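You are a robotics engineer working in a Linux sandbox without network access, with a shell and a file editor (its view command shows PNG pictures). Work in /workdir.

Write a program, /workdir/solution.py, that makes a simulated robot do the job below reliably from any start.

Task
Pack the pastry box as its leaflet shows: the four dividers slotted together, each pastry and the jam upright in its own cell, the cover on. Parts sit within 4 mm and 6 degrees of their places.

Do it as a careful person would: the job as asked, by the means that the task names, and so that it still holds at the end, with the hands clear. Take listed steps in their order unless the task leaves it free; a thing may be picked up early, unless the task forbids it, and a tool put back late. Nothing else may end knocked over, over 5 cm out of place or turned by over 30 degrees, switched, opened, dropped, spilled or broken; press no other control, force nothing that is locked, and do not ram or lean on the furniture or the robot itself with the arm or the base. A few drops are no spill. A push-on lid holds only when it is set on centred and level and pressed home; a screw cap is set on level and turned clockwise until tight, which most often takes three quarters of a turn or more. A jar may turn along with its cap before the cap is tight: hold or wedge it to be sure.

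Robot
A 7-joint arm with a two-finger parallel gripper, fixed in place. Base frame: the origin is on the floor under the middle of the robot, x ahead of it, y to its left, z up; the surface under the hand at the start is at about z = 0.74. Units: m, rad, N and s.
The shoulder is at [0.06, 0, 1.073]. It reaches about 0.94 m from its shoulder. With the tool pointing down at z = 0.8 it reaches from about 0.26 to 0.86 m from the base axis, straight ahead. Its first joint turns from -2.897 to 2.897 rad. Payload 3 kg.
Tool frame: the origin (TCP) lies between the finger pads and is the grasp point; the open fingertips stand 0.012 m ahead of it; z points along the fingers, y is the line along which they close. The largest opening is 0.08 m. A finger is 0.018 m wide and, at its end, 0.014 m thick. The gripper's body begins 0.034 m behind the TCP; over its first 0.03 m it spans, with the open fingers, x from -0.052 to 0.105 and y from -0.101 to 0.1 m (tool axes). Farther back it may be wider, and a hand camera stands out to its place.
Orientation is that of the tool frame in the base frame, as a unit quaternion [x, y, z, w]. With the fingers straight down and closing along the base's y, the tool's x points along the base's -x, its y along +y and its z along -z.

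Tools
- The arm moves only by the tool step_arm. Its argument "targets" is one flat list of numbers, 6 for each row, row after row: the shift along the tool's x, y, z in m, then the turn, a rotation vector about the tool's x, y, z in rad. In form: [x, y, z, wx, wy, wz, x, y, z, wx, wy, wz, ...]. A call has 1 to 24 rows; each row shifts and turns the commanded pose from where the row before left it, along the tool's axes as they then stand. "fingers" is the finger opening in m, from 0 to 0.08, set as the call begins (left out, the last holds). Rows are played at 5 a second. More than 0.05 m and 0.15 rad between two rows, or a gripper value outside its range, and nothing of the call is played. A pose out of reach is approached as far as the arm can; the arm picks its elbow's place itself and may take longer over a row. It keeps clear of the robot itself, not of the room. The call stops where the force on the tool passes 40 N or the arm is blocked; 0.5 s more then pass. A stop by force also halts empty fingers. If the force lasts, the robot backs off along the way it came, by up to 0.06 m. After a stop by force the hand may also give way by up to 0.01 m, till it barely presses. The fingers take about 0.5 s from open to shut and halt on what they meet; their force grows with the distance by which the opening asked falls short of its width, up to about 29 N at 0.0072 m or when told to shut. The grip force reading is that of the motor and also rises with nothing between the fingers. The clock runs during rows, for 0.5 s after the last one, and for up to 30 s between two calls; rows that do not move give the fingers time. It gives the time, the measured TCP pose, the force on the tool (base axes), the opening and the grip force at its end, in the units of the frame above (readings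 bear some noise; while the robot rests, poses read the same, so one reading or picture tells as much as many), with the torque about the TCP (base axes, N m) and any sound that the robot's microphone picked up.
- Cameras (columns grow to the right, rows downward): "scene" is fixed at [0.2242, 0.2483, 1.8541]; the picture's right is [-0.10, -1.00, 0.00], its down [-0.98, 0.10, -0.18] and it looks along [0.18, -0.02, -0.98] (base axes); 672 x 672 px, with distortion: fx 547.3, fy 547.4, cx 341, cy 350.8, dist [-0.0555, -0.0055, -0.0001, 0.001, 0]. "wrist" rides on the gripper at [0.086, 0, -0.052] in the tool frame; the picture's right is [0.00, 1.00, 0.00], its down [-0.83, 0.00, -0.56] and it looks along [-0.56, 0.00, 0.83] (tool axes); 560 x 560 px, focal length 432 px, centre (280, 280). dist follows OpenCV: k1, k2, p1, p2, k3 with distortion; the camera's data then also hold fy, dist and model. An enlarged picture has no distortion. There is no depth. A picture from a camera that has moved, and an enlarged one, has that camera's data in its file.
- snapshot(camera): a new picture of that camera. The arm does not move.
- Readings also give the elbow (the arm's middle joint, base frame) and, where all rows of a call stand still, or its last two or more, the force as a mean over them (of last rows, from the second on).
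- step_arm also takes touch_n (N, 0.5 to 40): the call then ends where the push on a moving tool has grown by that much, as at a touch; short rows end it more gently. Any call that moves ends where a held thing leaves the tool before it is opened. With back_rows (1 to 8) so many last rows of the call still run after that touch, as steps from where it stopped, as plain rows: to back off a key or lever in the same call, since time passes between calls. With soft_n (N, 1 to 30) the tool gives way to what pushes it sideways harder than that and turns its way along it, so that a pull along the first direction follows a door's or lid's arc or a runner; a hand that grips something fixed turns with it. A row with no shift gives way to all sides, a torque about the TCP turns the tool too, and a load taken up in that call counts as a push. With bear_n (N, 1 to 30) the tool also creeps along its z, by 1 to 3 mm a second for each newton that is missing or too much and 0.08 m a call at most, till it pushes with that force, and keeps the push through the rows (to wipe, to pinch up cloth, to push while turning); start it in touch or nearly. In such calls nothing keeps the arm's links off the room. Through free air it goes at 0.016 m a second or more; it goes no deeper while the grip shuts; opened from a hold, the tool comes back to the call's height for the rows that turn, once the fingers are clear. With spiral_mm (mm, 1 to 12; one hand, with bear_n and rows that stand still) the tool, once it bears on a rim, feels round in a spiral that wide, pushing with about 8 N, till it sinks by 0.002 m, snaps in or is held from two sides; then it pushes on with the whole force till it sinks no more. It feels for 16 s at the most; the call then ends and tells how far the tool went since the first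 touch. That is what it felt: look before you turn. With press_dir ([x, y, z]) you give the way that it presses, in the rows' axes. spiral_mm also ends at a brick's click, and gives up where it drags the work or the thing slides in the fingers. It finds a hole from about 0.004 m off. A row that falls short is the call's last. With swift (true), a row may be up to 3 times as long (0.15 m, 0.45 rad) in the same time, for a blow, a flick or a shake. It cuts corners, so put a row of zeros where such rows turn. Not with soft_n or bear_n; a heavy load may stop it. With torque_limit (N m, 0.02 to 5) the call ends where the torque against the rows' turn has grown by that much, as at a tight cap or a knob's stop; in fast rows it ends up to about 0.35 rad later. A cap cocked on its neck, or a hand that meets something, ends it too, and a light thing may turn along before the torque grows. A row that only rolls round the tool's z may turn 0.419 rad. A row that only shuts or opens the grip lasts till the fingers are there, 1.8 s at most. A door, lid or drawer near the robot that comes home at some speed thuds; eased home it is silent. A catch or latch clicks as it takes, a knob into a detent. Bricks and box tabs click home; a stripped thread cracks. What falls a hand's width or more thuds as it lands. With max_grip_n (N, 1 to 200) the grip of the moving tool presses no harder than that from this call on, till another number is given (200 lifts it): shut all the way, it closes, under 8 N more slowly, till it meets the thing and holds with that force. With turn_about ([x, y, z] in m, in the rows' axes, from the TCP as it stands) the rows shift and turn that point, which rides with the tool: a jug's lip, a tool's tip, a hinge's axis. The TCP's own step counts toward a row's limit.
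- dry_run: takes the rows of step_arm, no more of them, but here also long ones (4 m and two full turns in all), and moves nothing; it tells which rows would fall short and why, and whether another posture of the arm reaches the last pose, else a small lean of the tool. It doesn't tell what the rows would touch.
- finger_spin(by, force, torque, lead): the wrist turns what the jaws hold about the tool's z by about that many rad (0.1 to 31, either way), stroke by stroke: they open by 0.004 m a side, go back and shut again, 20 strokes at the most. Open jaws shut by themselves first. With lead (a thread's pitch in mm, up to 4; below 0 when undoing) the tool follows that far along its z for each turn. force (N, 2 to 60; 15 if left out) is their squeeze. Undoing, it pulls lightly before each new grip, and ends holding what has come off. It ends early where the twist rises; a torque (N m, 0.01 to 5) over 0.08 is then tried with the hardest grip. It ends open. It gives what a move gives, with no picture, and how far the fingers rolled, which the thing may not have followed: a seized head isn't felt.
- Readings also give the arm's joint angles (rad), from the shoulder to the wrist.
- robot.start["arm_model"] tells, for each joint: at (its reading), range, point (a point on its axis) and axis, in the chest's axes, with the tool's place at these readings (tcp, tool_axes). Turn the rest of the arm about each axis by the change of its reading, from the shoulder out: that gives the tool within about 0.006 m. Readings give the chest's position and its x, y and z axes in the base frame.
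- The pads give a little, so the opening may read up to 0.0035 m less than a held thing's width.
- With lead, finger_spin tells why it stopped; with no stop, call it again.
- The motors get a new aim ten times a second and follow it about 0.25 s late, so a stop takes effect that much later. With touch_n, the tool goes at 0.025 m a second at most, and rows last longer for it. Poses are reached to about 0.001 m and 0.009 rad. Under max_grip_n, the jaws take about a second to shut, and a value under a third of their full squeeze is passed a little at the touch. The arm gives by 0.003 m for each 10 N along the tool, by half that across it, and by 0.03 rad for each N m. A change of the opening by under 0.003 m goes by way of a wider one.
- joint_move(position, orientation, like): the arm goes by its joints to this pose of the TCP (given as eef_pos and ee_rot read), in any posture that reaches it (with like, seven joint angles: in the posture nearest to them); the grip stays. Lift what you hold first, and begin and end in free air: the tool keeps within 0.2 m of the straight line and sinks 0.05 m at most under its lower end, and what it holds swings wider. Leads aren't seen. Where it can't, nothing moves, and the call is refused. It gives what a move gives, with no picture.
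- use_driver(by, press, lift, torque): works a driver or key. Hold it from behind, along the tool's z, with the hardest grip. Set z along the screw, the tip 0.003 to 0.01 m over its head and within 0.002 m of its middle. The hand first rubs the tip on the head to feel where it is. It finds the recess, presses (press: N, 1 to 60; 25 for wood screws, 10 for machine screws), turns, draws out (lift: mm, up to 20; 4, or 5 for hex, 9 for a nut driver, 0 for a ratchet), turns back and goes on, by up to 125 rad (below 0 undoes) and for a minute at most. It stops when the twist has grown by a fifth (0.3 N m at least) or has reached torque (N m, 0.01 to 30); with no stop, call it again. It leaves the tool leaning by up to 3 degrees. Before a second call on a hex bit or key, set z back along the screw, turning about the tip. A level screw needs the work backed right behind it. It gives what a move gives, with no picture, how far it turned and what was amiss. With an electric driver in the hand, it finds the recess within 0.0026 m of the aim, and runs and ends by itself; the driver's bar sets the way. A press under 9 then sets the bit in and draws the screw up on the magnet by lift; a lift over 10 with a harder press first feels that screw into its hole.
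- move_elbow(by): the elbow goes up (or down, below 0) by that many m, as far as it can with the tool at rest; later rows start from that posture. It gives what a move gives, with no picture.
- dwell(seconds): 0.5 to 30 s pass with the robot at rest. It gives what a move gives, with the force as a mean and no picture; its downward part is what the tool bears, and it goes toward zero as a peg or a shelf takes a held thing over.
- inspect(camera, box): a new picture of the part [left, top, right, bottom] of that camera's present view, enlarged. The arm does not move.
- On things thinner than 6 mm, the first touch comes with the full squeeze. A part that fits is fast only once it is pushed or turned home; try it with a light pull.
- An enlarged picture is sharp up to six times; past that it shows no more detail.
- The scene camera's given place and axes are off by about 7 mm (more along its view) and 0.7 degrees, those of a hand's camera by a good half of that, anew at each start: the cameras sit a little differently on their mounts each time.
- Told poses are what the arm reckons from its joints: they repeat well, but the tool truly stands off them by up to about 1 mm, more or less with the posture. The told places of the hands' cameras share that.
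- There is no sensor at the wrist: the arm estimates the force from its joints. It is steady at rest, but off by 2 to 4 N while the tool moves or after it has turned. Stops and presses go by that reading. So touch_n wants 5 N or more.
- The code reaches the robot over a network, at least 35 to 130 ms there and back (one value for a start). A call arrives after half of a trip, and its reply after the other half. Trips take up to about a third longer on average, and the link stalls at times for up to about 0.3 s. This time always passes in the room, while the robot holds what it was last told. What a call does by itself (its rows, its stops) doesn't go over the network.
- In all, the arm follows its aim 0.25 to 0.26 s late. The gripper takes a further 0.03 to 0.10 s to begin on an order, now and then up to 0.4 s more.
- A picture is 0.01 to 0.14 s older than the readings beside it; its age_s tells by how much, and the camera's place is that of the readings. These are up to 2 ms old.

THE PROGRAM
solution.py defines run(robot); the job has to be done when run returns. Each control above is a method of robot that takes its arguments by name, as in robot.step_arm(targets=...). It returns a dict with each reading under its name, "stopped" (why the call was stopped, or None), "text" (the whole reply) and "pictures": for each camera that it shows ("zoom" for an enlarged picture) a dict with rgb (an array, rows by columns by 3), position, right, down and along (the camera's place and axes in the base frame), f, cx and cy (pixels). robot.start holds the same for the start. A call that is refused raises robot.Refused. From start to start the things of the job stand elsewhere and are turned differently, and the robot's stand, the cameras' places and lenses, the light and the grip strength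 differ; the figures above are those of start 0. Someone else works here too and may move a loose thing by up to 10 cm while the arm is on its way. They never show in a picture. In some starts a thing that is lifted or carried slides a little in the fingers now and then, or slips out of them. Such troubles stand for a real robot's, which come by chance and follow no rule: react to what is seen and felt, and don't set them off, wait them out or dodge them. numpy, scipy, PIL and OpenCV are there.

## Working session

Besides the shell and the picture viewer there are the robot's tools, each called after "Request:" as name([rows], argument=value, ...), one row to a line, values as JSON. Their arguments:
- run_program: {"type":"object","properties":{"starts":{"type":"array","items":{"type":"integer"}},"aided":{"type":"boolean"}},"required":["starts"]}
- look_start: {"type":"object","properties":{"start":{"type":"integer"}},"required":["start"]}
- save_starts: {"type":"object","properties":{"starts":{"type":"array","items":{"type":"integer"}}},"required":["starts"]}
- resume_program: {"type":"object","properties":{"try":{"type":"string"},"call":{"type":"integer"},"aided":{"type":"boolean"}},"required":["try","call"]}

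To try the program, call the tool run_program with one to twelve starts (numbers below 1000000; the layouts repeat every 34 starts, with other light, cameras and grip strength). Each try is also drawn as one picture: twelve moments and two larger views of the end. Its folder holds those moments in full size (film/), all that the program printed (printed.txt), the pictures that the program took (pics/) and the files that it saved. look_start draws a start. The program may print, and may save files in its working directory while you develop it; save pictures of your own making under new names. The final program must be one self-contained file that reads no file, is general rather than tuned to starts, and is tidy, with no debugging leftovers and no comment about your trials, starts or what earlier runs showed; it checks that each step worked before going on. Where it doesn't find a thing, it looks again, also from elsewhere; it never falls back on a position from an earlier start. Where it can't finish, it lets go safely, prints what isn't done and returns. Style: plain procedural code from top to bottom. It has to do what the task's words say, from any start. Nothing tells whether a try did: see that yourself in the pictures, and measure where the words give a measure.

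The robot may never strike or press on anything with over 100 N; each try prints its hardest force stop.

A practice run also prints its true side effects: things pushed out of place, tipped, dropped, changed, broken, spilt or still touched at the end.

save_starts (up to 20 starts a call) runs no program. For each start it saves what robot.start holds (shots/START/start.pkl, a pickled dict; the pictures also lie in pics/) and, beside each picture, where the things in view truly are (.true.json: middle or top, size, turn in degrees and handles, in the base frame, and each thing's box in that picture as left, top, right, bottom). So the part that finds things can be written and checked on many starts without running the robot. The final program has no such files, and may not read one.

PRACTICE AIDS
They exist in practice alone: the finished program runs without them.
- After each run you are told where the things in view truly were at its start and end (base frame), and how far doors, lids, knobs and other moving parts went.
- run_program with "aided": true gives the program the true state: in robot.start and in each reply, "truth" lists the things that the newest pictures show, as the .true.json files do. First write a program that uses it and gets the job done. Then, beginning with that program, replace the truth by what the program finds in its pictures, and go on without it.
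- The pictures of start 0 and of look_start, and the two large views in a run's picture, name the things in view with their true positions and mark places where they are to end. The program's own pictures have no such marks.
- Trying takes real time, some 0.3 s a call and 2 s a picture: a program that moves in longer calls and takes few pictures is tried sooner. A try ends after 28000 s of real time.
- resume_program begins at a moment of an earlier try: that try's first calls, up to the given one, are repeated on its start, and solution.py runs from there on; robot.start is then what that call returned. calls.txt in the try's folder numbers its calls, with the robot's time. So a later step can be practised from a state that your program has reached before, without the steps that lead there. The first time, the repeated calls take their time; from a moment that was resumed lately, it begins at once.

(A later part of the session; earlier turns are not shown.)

Request:
run_program(starts=[0], aided=true)

```text
start 0: the program ran to its end; ended at 15 s after 22 calls; force stops 0; side effects: none; picture: runs/004_start0/film.png
truly, at the start (base frame, m): pastry box middle [0.475, 0.412, 0.752], turned -45.0 degrees; long divider middle [0.289, 0.581, 0.752], turned -45.0 degrees; short divider middle [0.336, 0.619, 0.752], turned -45.0 degrees; long divider middle [0.315, 0.598, 0.752], turned -45.0 degrees; short divider middle [0.357, 0.64, 0.752], turned -45.0 degrees; mini chocolate roll middle [0.48, 0.045, 0.755], turned 37.0 degrees; mini cinnamon swirl middle [0.385, 0.275, 0.755], turned 16.0 degrees; mini croissant middle [0.34, 0.211, 0.756], turned -3.0 degrees; mini brioche middle [0.834, 0.157, 0.759], turned 75.0 degrees; mini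 jam pot middle [0.677, -0.013, 0.761], turned -83.0 degrees; mini brioche middle [0.595, 0.1, 0.761], turned 8.0 degrees; mini croissant middle [0.594, 0.218, 0.757], turned -6.0 degrees; mini cinnamon swirl middle [0.54, -0.026, 0.755], turned -25.0 degrees; mini chocolate roll middle [0.776, 0.207, 0.755], turned -155.0 degrees; box cover middle [0.15, 0.5, 0.779], turned 154.0 degrees; pastry pan middle [0.617, 0.14, 0.753], turned -45.0 degrees
truly, at the end (base frame, m): pastry box middle [0.475, 0.412, 0.752], turned -45.0 degrees; long divider middle [0.289, 0.581, 0.752], turned -45.0 degrees; short divider middle [0.336, 0.619, 0.752], turned -45.0 degrees; long divider middle [0.315, 0.598, 0.752], turned -45.0 degrees; short divider middle [0.357, 0.64, 0.752], turned -45.0 degrees; mini chocolate roll middle [0.48, 0.045, 0.755], turned 37.0 degrees; mini cinnamon swirl middle [0.385, 0.275, 0.755], turned 16.0 degrees; mini croissant middle [0.34, 0.211, 0.756], turned -3.0 degrees; mini brioche middle [0.834, 0.157, 0.759], turned 75.0 degrees; mini jam pot middle [0.677, -0.013, 0.761], turned -83.0 degrees; mini brioche middle [0.595, 0.1, 0.761], turned 8.0 degrees; mini croissant middle [0.594, 0.218, 0.757], turned -6.0 degrees; mini cinnamon swirl middle [0.54, -0.026, 0.755], turned -25.0 degrees; mini chocolate roll middle [0.776, 0.207, 0.755], turned -155.0 degrees; box cover middle [0.15, 0.5, 0.779], turned 154.0 degrees; feed shelf middle [0.03, 0.638, 0.75], turned 45.0 degrees
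 []
snap 0.6209721565246582 taken dict_keys(['stopped', 'text', 'taken', 'truth', 'pictures'])
{'stopped': None, 'text': 'every row is in reach', 'every row is in reach': '', 'truth': [{'name': 'pastry box', 'centre': [0.475, 0.412, 0.752], 'size': [0.204, 0.174, 0.025], 'yaw': -45.0, 'tilt': 0, 'foot_top_z': [0.74, 0.765]}, {'name': 'long divider', 'centre': [0.289, 0.581, 0.752], 'size': [0.184, 0.003, 0.02], 'yaw': -45.0, 'tilt': 0, 'foot_top_z': [0.742, 0.762]}, {'name': 'short divider', 'centre': [0.336, 0.619, 0.752], 'size': [0.154, 0.003, 0.02], 'yaw': -45.0, 'tilt': 180, 'foot_top_z': [0.742, 0.762]}, {'name': 'long divider', 'centre': [0.315, 0.598, 0.752], 'size': [0.184, 0.003, 0.02], 'yaw': -45.0, 'tilt': 0, 'foot_top_z': [0.742, 0.762]}, {'name': 'short divider', 'centre': [0.357, 0.64, 0.752], 'size': [0.154, 0.003, 0.02], 'yaw': -45.0, 'tilt': 180, 'foot_top_z': [0.742, 0.762]}, {'name': 'mini cinnamon swirl', 'centre': [0.385, 0.275, 0.755], 'size': [0.042, 0.042, 0.03], 'yaw': 16.0, 'tilt': 0, 'foot_top_z': [0.74, 0.77]}, {'name': 'mini croissant', 'centre': [0.34, 0.211, 0.756], 'size': [0.055, 0.038, 0.032], 'yaw': -3.0, 'tilt': 0, 'foot_top_z': [0.74, 0.772]}, {'name': 'mini brioche', 'centre': [0.834, 0.157, 0.759], 'size': [0.042, 0.042, 0.039], 'yaw': 75.0, 'tilt': 0, 'foot_top_z': [0.74, 0.779]}, {'name': 'mini jam pot', 'centre': [0.677, -0.013, 0.761], 'size': [0.04, 0.04, 0.042], 'yaw': -83.0, 'tilt': 0, 'foot_top_z': [0.74, 0.782]}, {'name': 'mini brioche', 'centre': [0.595, 0.1, 0.761], 'size': [0.042, 0.042, 0.039], 'yaw': 8.0, 'tilt': 0, 'foot_top_z': [0.741, 0.78]}, {'name': 'mini croissant', 'centre': [0.594, 0.218, 0.757], 'size': [0.055, 0.038, 0.032], 'yaw': -6.0, 'tilt': 0, 'foot_top_z': [0.741, 0.773]}, {'name': 'mini cinnamon swirl',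 'centre': [0.54, -0.026, 0.755], 'size': [0.042, 0.042, 0.03], 'yaw': -25.0, 'tilt': 0, 'foot_top_z': [0.74, 0.77]}, {'name': 'mini chocolate roll', 'centre': [0.776, 0.207, 0.755], 'size': [0.048, 0.038, 0.031], 'yaw': -155.0, 'tilt': 0, 'foot_top_z': [0.74, 0.771]}, {'name': 'box cover', 'centre': [0.15, 0.5, 0.779], 'size': [0.2, 0.17, 0.078], 'yaw': 154.0, 'tilt': 0, 'foot_top_z': [0.74, 0.818]}, {'name': 'feed shelf', 'centre': [0.03, 0.638, 0.75], 'size': [0.164, 0.07, 0.02], 'yaw': 45.0, 'tilt': 0, 'foot_top_z': [0.74, 0.76]}, {'name': 'crank handle', 'centre': [0.162, 0.75, 0.75], 'size': [0.07, 0.02, 0.058], 'yaw': 45.0, 'tilt': 90, 'foot_top_z': [0.74, 0.76]}], 'pictures': {}}
```

```bash
cd /workdir/runs/004_start0; ls . pics film; head -c 5000 printed.txt; cat calls.txt | cut -c1-200
```

```text
.:
calls.txt
film
film.png
pics
printed.txt
solution.py

film:
00_0s.png
01_0s.png
02_6s.png
03_6s.png
04_6s.png
05_6s.png
06_13s.png
07_13s.png
08_13s.png
09_13s.png
10_15s.png
11_15s.png

pics:
000_scene.json
000_scene.png
000_wrist.json
000_wrist.png
002_wrist.json
002_wrist.png
003_zoom.json
003_zoom.png
004_zoom.json
004_zoom.png
005_zoom.json
005_zoom.png
006_zoom.json
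006_zoom.png
007_zoom.json
007_zoom.png
008_zoom.json
008_zoom.png
009_zoom.json
009_zoom.png
011_wrist.json
011_wrist.png
014_wrist.json
014_wrist.png
016_wrist.json
016_wrist.png
018_wrist.json
018_wrist.png
021_wrist.json
021_wrist.png
023_wrist.json
023_wrist.png
['Refused', 'start']
1.3287227153778076 t: 2.7
eef_pos: [0.4463, 0.4374, 1.1082]
ee_rot: [-0.38, 0.913, 0.056, 0.138]
wrist_force: [2.5, -1.6, 1.1]
moment: [-0.03, 0.12, -0.05]
finger_gap: 0.08
finger_force: 0.1
joint angles: [0.464, -0.066, 0.38, 2.136, 0.009, 0.77, 0.056]
elbow: [0.0961, 0.052, 1.3933]
joints allow a turn about the tool's z of: [1.92, -3.665]
chest position: [-0.0001, -0.0, 1.0731]
chest axes: [[1.0, 0.0001, 0.0], [-0.0001, 1.0, 0.0001], [0.0, -0.0001, 1.0]] []
snap 0.6448936462402344 taken dict_keys(['stopped', 'text', 'taken', 'truth', 'pictures'])
{'position': array([0.3768, 0.3686, 1.1318]), 'right': array([-7.083e-01,  7.059e-01, -4.000e-04]), 'down': array([0.4411, 0.4432, 0.7804]), 'along': array([ 0.5511,  0.5526, -0.6253]), 'f': 864.1, 'cx': 560.0, 'cy': 360.0, 'age_s': 0.048, 'rgb': (560, 560, 3)}
{'position': array([0.3768, 0.3685, 1.1317]), 'right': array([-7.082e-01,  7.060e-01, -3.000e-04]), 'down': array([0.4412, 0.4429, 0.7805]), 'along': array([ 0.5512,  0.5526, -0.6252]), 'f': 864.1, 'cx': 0.0, 'cy': 360.0, 'age_s': 0.032, 'rgb': (560, 560, 3)}
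{'position': array([0.3768, 0.3684, 1.1317]), 'right': array([-7.081e-01,  7.061e-01, -2.000e-04]), 'down': array([0.4412, 0.4427, 0.7806]), 'along': array([ 0.5514,  0.5527, -0.625 ]), 'f': 1728.1, 'cx': 720.0, 'cy': 720.0, 'age_s': 0.049, 'rgb': (560, 560, 3)}
{'position': array([0.3768, 0.3684, 1.1317]), 'right': array([-7.080e-01,  7.062e-01, -2.000e-04]), 'down': array([0.4412, 0.4425, 0.7807]), 'along': array([ 0.5515,  0.5527, -0.6249]), 'f': 1728.1, 'cx': 240.0, 'cy': 720.0, 'age_s': 0.032, 'rgb': (560, 560, 3)}
{'position': array([0.3768, 0.3684, 1.1317]), 'right': array([-7.080e-01,  7.063e-01, -1.000e-04]), 'down': array([0.4412, 0.4424, 0.7808]), 'along': array([ 0.5515,  0.5527, -0.6248]), 'f': 1728.1, 'cx': -240.0, 'cy': 720.0, 'age_s': 0.049, 'rgb': (560, 560, 3)}
{'position': array([0.3769, 0.3683, 1.1317]), 'right': array([-7.079e-01,  7.063e-01, -1.000e-04]), 'down': array([0.4412, 0.4423, 0.7808]), 'along': array([ 0.5516,  0.5527, -0.6248]), 'f': 1728.1, 'cx': 720.0, 'cy': 240.0, 'age_s': 0.033, 'rgb': (560, 560, 3)}
{'position': array([0.3769, 0.3683, 1.1317]), 'right': array([-0.7078,  0.7064, -0.    ]), 'down': array([0.4413, 0.4423, 0.7808]), 'along': array([ 0.5516,  0.5527, -0.6248]), 'f': 1728.1, 'cx': 240.0, 'cy': 240.0, 'age_s': 0.05, 'rgb': (560, 560, 3)}
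1.5527427196502686 t: 4.7
eef_pos: [0.437, 0.3741, 0.9045]
ee_rot: [-0.382, 0.924, 0.001, 0.002]
wrist_force: [0.5, -0.1, 0.9]
moment: [0.02, -0.2, -0.06]
finger_gap: 0.08
finger_force: 0.0
joint angles: [0.443, 0.213, 0.335, 2.288, -0.115, 0.653, 0.079]
elbow: [0.177, 0.086, 1.365]
joints allow a turn about the tool's z of: [2.094, -4.363]
chest position: [-0.0002, -0.0, 1.0731]
chest axes: [[1.0, 0.0, 0.0], [0.0, 1.0, 0.0], [0.0, 0.0, 1.0]] []
snap 0.6672341823577881 taken dict_keys(['stopped', 'text', 'taken', 'truth', 'pictures'])
1.030005693435669 t: 6.3
eef_pos: [0.5044, 0.4405, 0.9086]
ee_rot: [-0.364, 0.884, -0.11, -0.273]
wrist_force: [-1.9, 0.5, 0.3]
moment: [-0.07, -0.36, -0.05]
finger_gap: 0.08
finger_force: 0.1
joint angles: [0.595, 0.848, 0.281, 1.199, -0.169, 1.717, 0.096]
elbow: [0.2871, 0.181, 1.223]
joints allow a turn about the tool's z of: [2.094, -4.014]
chest position: [-0.0001, -0.0, 1.0731]
chest axes: [[1.0, 0.0, 0.0], [0.0, 1.0, 0.0], [0.0, 0.0, 1.0]] []
snap 1.0859951972961426 taken dict_keys(['stopped', 'text', 'taken', 'truth', 'pictures'])
1.0876765251159668 t: 8.1
eef_pos: [0.3012, 0.5904, 0.8624]
ee_rot: [-0.383, 0.924, -0.006, -0.001]
wrist_force: [1.7, -0.7, 0.6]
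moment: [-0.03, 0.01, -0.11]
finger_gap: 0.08
finger_force: 0.0
joint angles: [0.86, 0.576, 0.349, 1.859, -0.283, 0.764, 0.576]
elbow: [0.193, 0.198, 1.2959]
joints allow a turn about the tool's z of: [2.269, -4.712]
chest position: [-0.0, -0.0001, 1.0731]
chest axes: [[1.0, 0.0, -0.0001], [0.0, 1.0, 0.0], [0.0001, 0.0, 1.0]] []
snap 0.550795316696167 taken dict_keys(['stopped', 'text', 'taken', 'truth', 'pictures'])
1.7037653923034668 t: 9.9
eef_pos: [0.3445, 0.6355, 0.878]
ee_rot: [-0.371, 0.89, -0.098, -0.244]
wrist_force: [-0.9, 0.1, 0.6]
moment: [-0.06, -0.31, 0.02]
finger_gap: 0.08
finger_force: 0.0
joint angles: [0.981, 1.243, 0.351, 0.572, -0.136, 1.852, 0.389]
elbow: [0.217, 0.2851, 1.1019]
out of reach, approached as far as the arm can: row 5 (row 5: the arm is stretched; short by 0.007 m and 0.052 rad)
joints allow a turn about the tool's z of: [1.745, -4.014]
chest position: [-0.0001, -0.0001, 1.0731]
chest axes: [[1.0, 0.0, 0.0], [0.0, 1.0, 0.0001], [0.0, -0.0001, 1.0]] []
snap 0.6167609691619873 taken dict_keys(['stopped', 'text', 'taken', 'truth', 'pictures'])
2.3383915424346924 t: 13.1
eef_pos: [0.3384, 0.5912, 0.863]
ee_rot: [0.924, -0.383, -0.001, 0.001]
wrist_force: [0.5, -0.4, 1.4]
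moment: [0.0, -0.09, -0.27]
finger_gap: 0.08
finger_force: 0.1
joint angles: [0.59, 0.684, 0.606, 1.784, -0.504, 0.836, -0.92]
elbow: [0.2439, 0.1789, 1.2749]
1 2.7 s step_arm
2 2.7 s snapshot
3 2.8 s inspect
4 2.9 s inspect
5 2.9 s inspect
6 3.0 s inspect
7 3.0 s inspect
8 3.0 s inspect
9 3.1 s inspect
10 4.7 s step_arm
11 4.7 s snapshot
12 6.3 s step_arm
13 6.3 s snapshot
14 8.1 s step_arm
15 8.1 s snapshot
16 9.9 s step_arm
17 9.9 s snapshot
18 13.1 s step_arm
19 13.1 s snapshot
20 14.9 s step_arm
21 14.9 s snapshot
22 15.0 s dry_run
```

```bash
cd /workdir; cat > dev/mont.py <<'EOF'
import sys, cv2, numpy as np
# usage: mont.py out cols size files...
out, cols, size = sys.argv[1], int(sys.argv[2]), int(sys.argv[3])
ims=[]
for f in sys.argv[4:]:
    im=cv2.imread(f)
    s=size/max(im.shape[:2])
    im=cv2.resize(im,None,fx=s,fy=s,interpolation=cv2.INTER_AREA if s<1 else cv2.INTER_CUBIC)
    c=np.zeros((size,size,3),np.uint8); c[:im.shape[0],:im.shape[1]]=im[:size,:size]
    cv2.putText(c,'/'.join(f.split('/')[-3:]).replace('pics/','').replace('.png',''),(4,14),0,0.45,(255,255,0),1)
    ims.append(c)
while len(ims)%cols: ims.append(np.zeros_like(ims[0]))
cv2.imwrite(out,np.vstack([np.hstack(ims[i:i+cols]) for i in range(0,len(ims),cols)]))
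EOF
P=runs/004_start0/pics; python3 dev/mont.py view/a.png 3 560 $P/002_wrist.png $P/005_zoom.png $P/006_zoom.png $P/007_zoom.png $P/008_zoom.png $P/009_zoom.png;  python3 dev/mont.py view/b.png 3 560 $P/011_wrist.png $P/014_wrist.png $P/016_wrist.png $P/018_wrist.png $P/021_wrist.png $P/023_wrist.png
```

```text
(no output)
```

View /workdir/view/a.png

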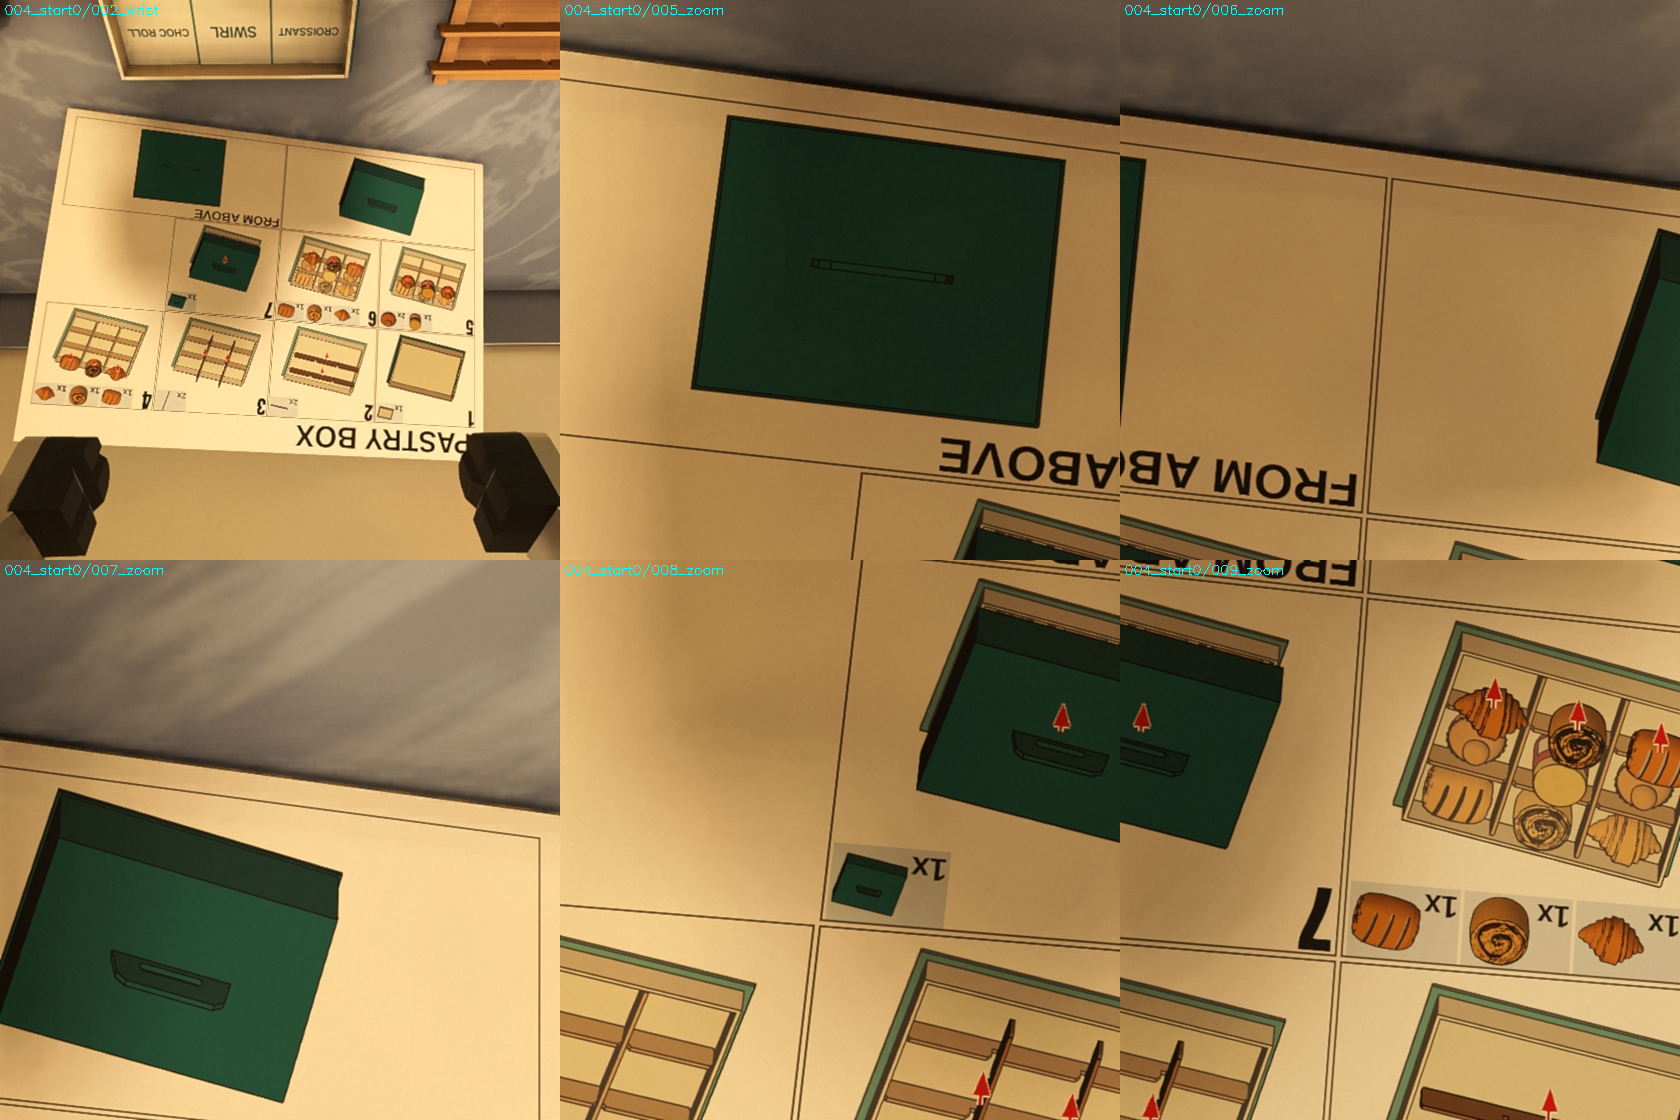

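View /workdir/view/b.png

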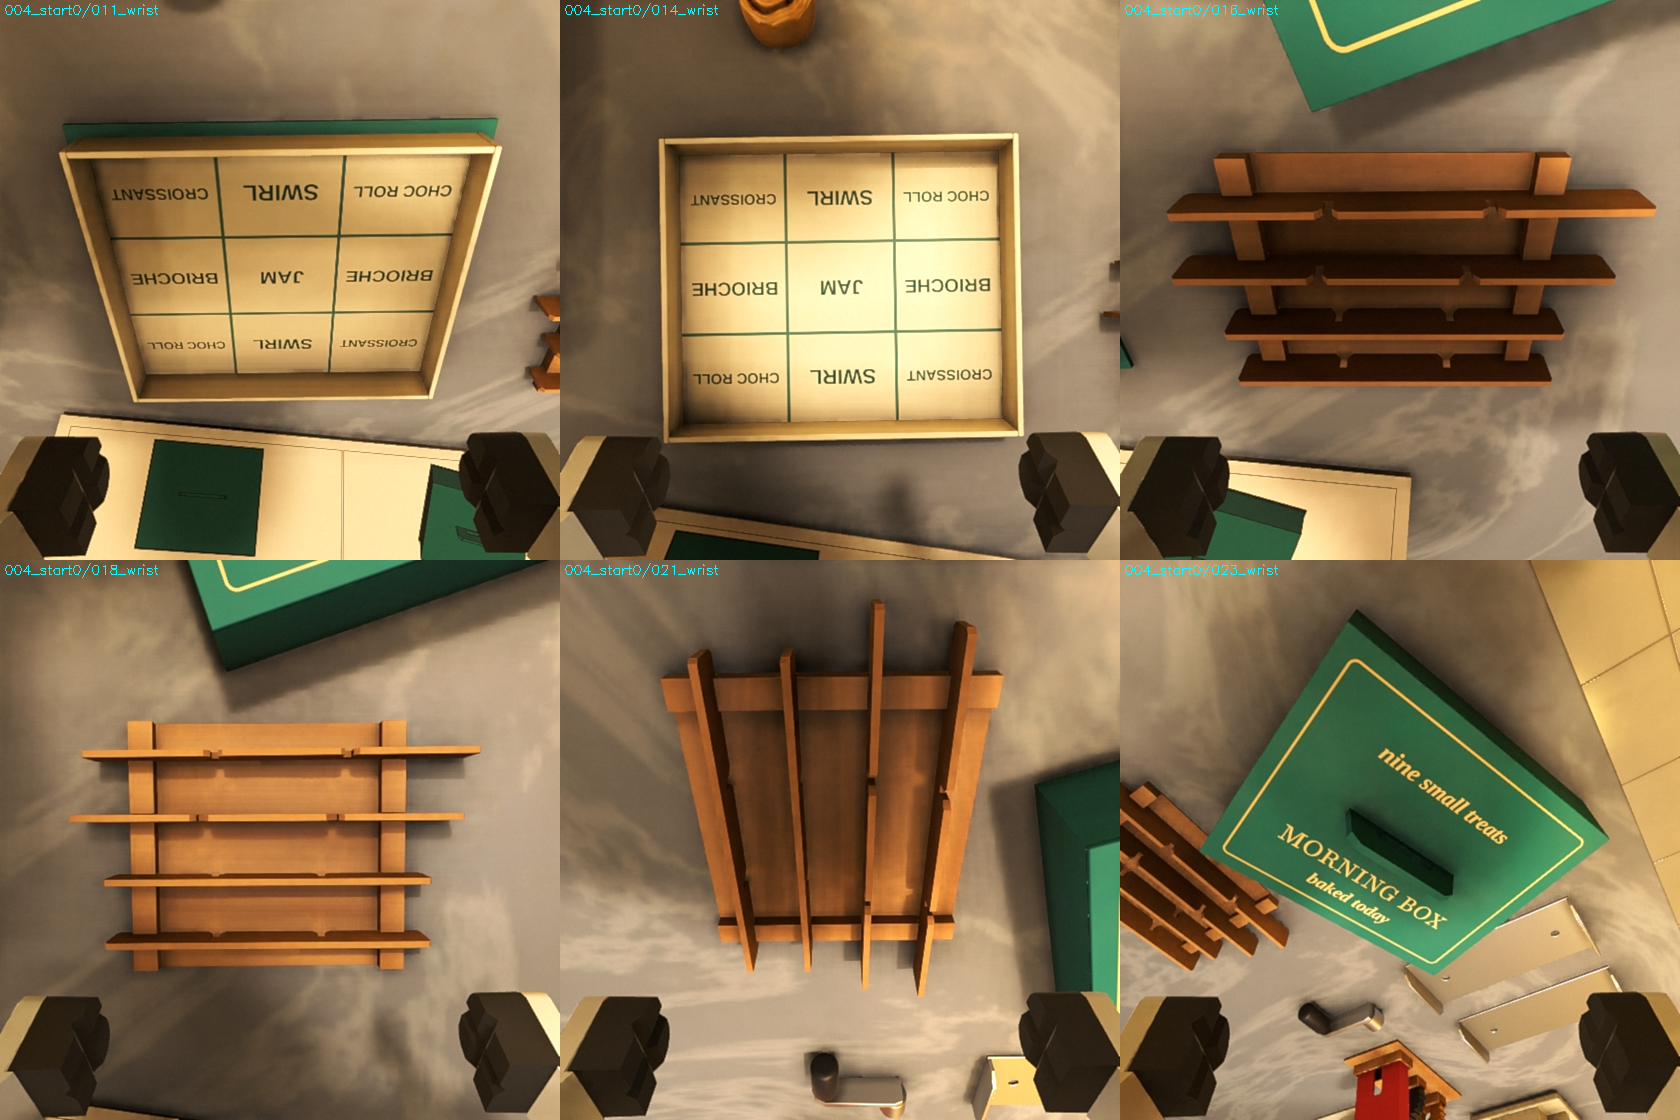

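```bash
cd /workdir; cat > dev/truth.py <<'EOF'
import json, pickle, numpy as np
def things(i):
    out=[]
    for cam in ('scene','wrist'):
        for th in json.load(open(f'/workdir/shots/{i}/pics/000_{cam}.true.json'))['things']:
            if not any(o['name']==th['name'] and o['centre']==th['centre'] for o in out): out.append(th)
    return out
EOF
python3 -c "
import sys; sys.path.insert(0,'dev')
from truth import *
import cv2
names=set()
for i in range(34):
    T=things(i)
    r=lambda t:np.hypot(t['centre'][0]-0.06,t['centre'][1])
    names|={t['name'] for t in T}
    d=[t for t in T if 'divider' in t['name']]
    p=[t for t in T if 'mini' in t['name']]
    b=[t for t in T if 'pastry box' in t['name']][0]
    c=[t for t in T if 'cover' in t['name']][0]
    print(i,'box %.2f y%d'%(r(b),b['yaw']),'cov %.2f t%d'%(r(c),c['tilt']),'div',' '.join('%s%.3f/%d/%d/%.0f/%.3f'%(t['name'][0],r(t),t['yaw'],t['tilt'],np.degrees(np.arctan2(t['centre'][1],t['centre'][0]-.06)),t['foot_top_z'][0]) for t in d),'past',len(p),'%.2f-%.2f'%(min(map(r,p)),max(map(r,p))),set(t['tilt'] for t in p))
print(names)
for g in range(2):
    ims=[]
    for i in range(11+g*12,min(34,23+g*12)):
        s=pickle.load(open(f'shots/{i}/start.pkl','rb'))
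        im=cv2.resize(s['pictures']['scene']['rgb'],(480,480),interpolation=cv2.INTER_AREA).copy()
        cv2.putText(im,str(i),(10,30),0,1,(255,0,0),2)
        ims.append(im)
    while len(ims)<12: ims.append(ims[0]*0)
    m=np.vstack([np.hstack(ims[r*4:r*4+4]) for r in range(3)])
    cv2.imwrite(f'view/m_scene{g+1}.png',m[:,:,::-1])
"
```

```text
0 box 0.58 y-45 cov 0.51 t0 div l0.625/-45/0/68/0.742 s0.678/-45/180/66/0.742 l0.650/-45/0/67/0.742 s0.706/-45/180/65/0.742 past 9 0.35-0.79 {0}
1 box 0.53 y-10 cov 0.51 t0 div l0.621/-45/0/68/0.742 s0.678/-45/180/66/0.742 l0.650/-45/0/67/0.742 s0.706/-45/180/65/0.742 past 9 0.36-0.80 {0}
2 box 0.55 y-44 cov 0.57 t0 div l0.688/-45/0/70/0.742 s0.742/-45/180/68/0.742 l0.764/-45/0/61/0.740 s0.771/-45/180/67/0.742 past 9 0.42-0.71 {0}
3 box 0.52 y-47 cov 0.49 t0 div l0.597/-47/0/71/0.740 s0.678/-45/180/66/0.742 l0.650/-45/0/67/0.742 s0.706/-45/180/65/0.742 past 9 0.37-0.81 {0}
4 box 0.47 y72 cov 0.67 t0 div l0.721/-43/0/86/0.740 s0.772/-45/180/80/0.742 l0.748/-45/0/81/0.742 s0.796/-45/180/79/0.742 past 9 0.31-0.72 {0}
5 box 0.51 y71 cov 0.64 t0 div l0.736/-45/0/77/0.742 s0.787/-45/180/75/0.742 l0.762/-45/0/76/0.742 s0.813/-45/180/74/0.742 past 8 0.38-0.79 {0}
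6 box 0.58 y29 cov 0.60 t0 div l0.707/-45/0/73/0.742 s0.764/-45/180/72/0.742 l0.737/-45/0/73/0.742 s0.791/-45/180/71/0.742 past 9 0.39-0.75 {0}
7 box 0.48 y-129 cov 0.54 t0 div l0.688/-45/0/70/0.742 s0.742/-45/180/68/0.742 l0.715/-45/0/69/0.742 s0.771/-45/180/67/0.742 past 9 0.41-0.75 {0}
8 box 0.44 y129 cov 0.48 t0 div l0.559/-44/0/61/0.740 s0.661/-45/180/62/0.742 l0.632/-45/0/63/0.742 s0.690/-45/180/61/0.742 past 9 0.46-0.83 {0}
9 box 0.51 y-42 cov 0.49 t0 div l0.621/-45/0/68/0.742 s0.678/-45/180/66/0.742 l0.650/-45/0/67/0.742 s0.706/-45/180/65/0.742 past 9 0.37-0.75 {0}
10 box 0.55 y58 cov 0.58 t0 div l0.724/-45/0/83/0.742 s0.772/-45/180/80/0.742 l0.770/-43/0/70/0.740 s0.796/-45/180/79/0.742 past 9 0.35-0.77 {0}
11 box 0.62 y-146 cov 0.73 t0 div l0.793/-45/0/83/0.742 s0.842/-45/180/81/0.742 l0.818/-45/0/82/0.742 s0.866/-45/180/80/0.742 past 9 0.38-0.78 {0}
12 box 0.55 y-45 cov 0.51 t0 div l0.633/-45/0/67/0.740 s0.724/-45/180/65/0.742 l0.696/-45/0/65/0.742 s0.752/-45/180/64/0.742 past 9 0.40-0.81 {0}
13 box 0.59 y-33 cov 0.53 t0 div l0.638/-46/0/64/0.740 s0.710/-45/180/61/0.742 l0.687/-45/0/63/0.742 s0.738/-45/180/60/0.742 past 9 0.42-0.87 {0}
14 box 0.61 y-38 cov 0.52 t0 div l0.623/-54/0/77/0.740 s0.719/-45/180/73/0.742 l0.711/-49/0/77/0.741 s0.746/-45/180/72/0.742 past 9 0.33-0.69 {0}
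15 box 0.56 y-45 cov 0.55 t0 div l0.669/-45/0/66/0.742 s0.724/-45/180/65/0.742 l0.696/-45/0/65/0.742 s0.752/-45/180/64/0.742 past 9 0.39-0.84 {0}
16 box 0.60 y-47 cov 0.57 t0 div l0.669/-45/0/66/0.742 s0.724/-45/180/65/0.742 l0.696/-45/0/65/0.742 s0.752/-45/180/64/0.742 past 9 0.43-0.82 {0}
17 box 0.70 y-20 cov 0.63 t0 div l0.762/-45/0/64/0.742 s0.819/-45/180/62/0.742 l0.791/-45/0/63/0.742 s0.848/-45/180/62/0.742 past 9 0.51-0.88 {0}
18 box 0.53 y92 cov 0.63 t0 div l0.747/-90/0/42/0.742 s0.793/-90/180/39/0.742 l0.770/-90/0/41/0.742 s0.816/-90/180/38/0.742 past 9 0.31-0.67 {0}
19 box 0.62 y-48 cov 0.60 t0 div l0.714/-44/0/57/0.740 s0.796/-45/180/55/0.742 l0.766/-45/0/56/0.742 s0.825/-45/180/55/0.742 past 9 0.49-0.83 {0}
20 box 0.51 y-152 cov 0.64 t0 div l0.709/-45/0/81/0.742 s0.772/-45/180/80/0.742 l0.748/-45/0/81/0.742 s0.796/-45/180/79/0.742 past 9 0.33-0.76 {0}
21 box 0.56 y76 cov 0.48 t0 div l0.621/-43/0/68/0.741 s0.661/-45/180/62/0.742 l0.632/-45/0/63/0.742 s0.690/-45/180/61/0.742 past 9 0.35-0.70 {0}
22 box 0.61 y-45 cov 0.62 t0 div l0.729/-45/0/71/0.740 s0.809/-45/180/70/0.742 l0.782/-45/0/71/0.742 s0.836/-45/180/69/0.742 past 9 0.45-0.86 {0}
23 box 0.49 y-146 cov 0.51 t0 div l0.658/-40/93/71/0.740 s0.724/-45/180/65/0.742 l0.714/-48/0/69/0.741 s0.752/-45/180/64/0.742 past 9 0.42-0.86 {0}
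24 box 0.56 y-130 cov 0.50 t0 div l0.651/-45/0/62/0.742 s0.710/-45/180/61/0.742 l0.681/-45/0/61/0.742 s0.738/-45/180/60/0.742 past 9 0.42-0.89 {0}
25 box 0.67 y55 cov 0.58 t0 div l0.705/-46/0/67/0.740 s0.771/-45/180/63/0.742 l0.743/-45/0/64/0.742 s0.801/-45/180/63/0.742 past 9 0.47-0.87 {0}
26 box 0.53 y111 cov 0.65 t0 div l0.724/-45/1/67/0.740 s0.809/-45/180/70/0.742 l0.801/-49/0/74/0.741 s0.836/-45/180/69/0.742 past 9 0.44-0.82 {0}
27 box 0.55 y-49 cov 0.55 t0 div l0.688/-45/0/70/0.742 s0.742/-45/180/68/0.742 l0.715/-45/0/69/0.742 s0.771/-45/180/67/0.742 past 9 0.42-0.85 {0}
28 box 0.59 y-40 cov 0.61 t0 div l0.720/-46/0/71/0.740 s0.789/-45/180/67/0.742 l0.761/-45/0/68/0.742 s0.817/-45/180/66/0.742 past 9 0.43-0.81 {0}
29 box 0.48 y84 cov 0.52 t0 div l0.630/-46/0/74/0.740 s0.697/-45/180/70/0.742 l0.670/-45/0/71/0.742 s0.724/-45/180/69/0.742 past 9 0.38-0.80 {0}
30 box 0.58 y-141 cov 0.49 t0 div l0.623/-49/0/62/0.740 s0.697/-45/180/57/0.742 l0.668/-45/0/57/0.742 s0.727/-45/180/56/0.742 past 9 0.42-0.87 {0}
31 box 0.48 y126 cov 0.50 t0 div l0.643/-45/0/72/0.742 s0.697/-45/180/70/0.742 l0.670/-45/0/71/0.742 s0.724/-45/180/69/0.742 past 9 0.33-0.74 {0}
32 box 0.55 y66 cov 0.50 t0 div l0.639/-45/0/58/0.742 s0.697/-45/180/57/0.742 l0.668/-45/0/57/0.742 s0.727/-45/180/56/0.742 past 9 0.55-0.86 {0}
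33 box 0.59 y-37 cov 0.54 t0 div l0.688/-45/0/70/0.742 s0.742/-45/180/68/0.742 l0.680/-46/0/75/0.740 s0.771/-45/180/67/0.742 past 9 0.42-0.84 {0}
{'mini chocolate roll', 'long divider', 'short divider', 'pastry pan', 'mini jam pot', 'feed shelf', 'mini cinnamon swirl', 'mini brioche', 'leaflet', 'mini croissant', 'box cover', 'pastry box'}
```

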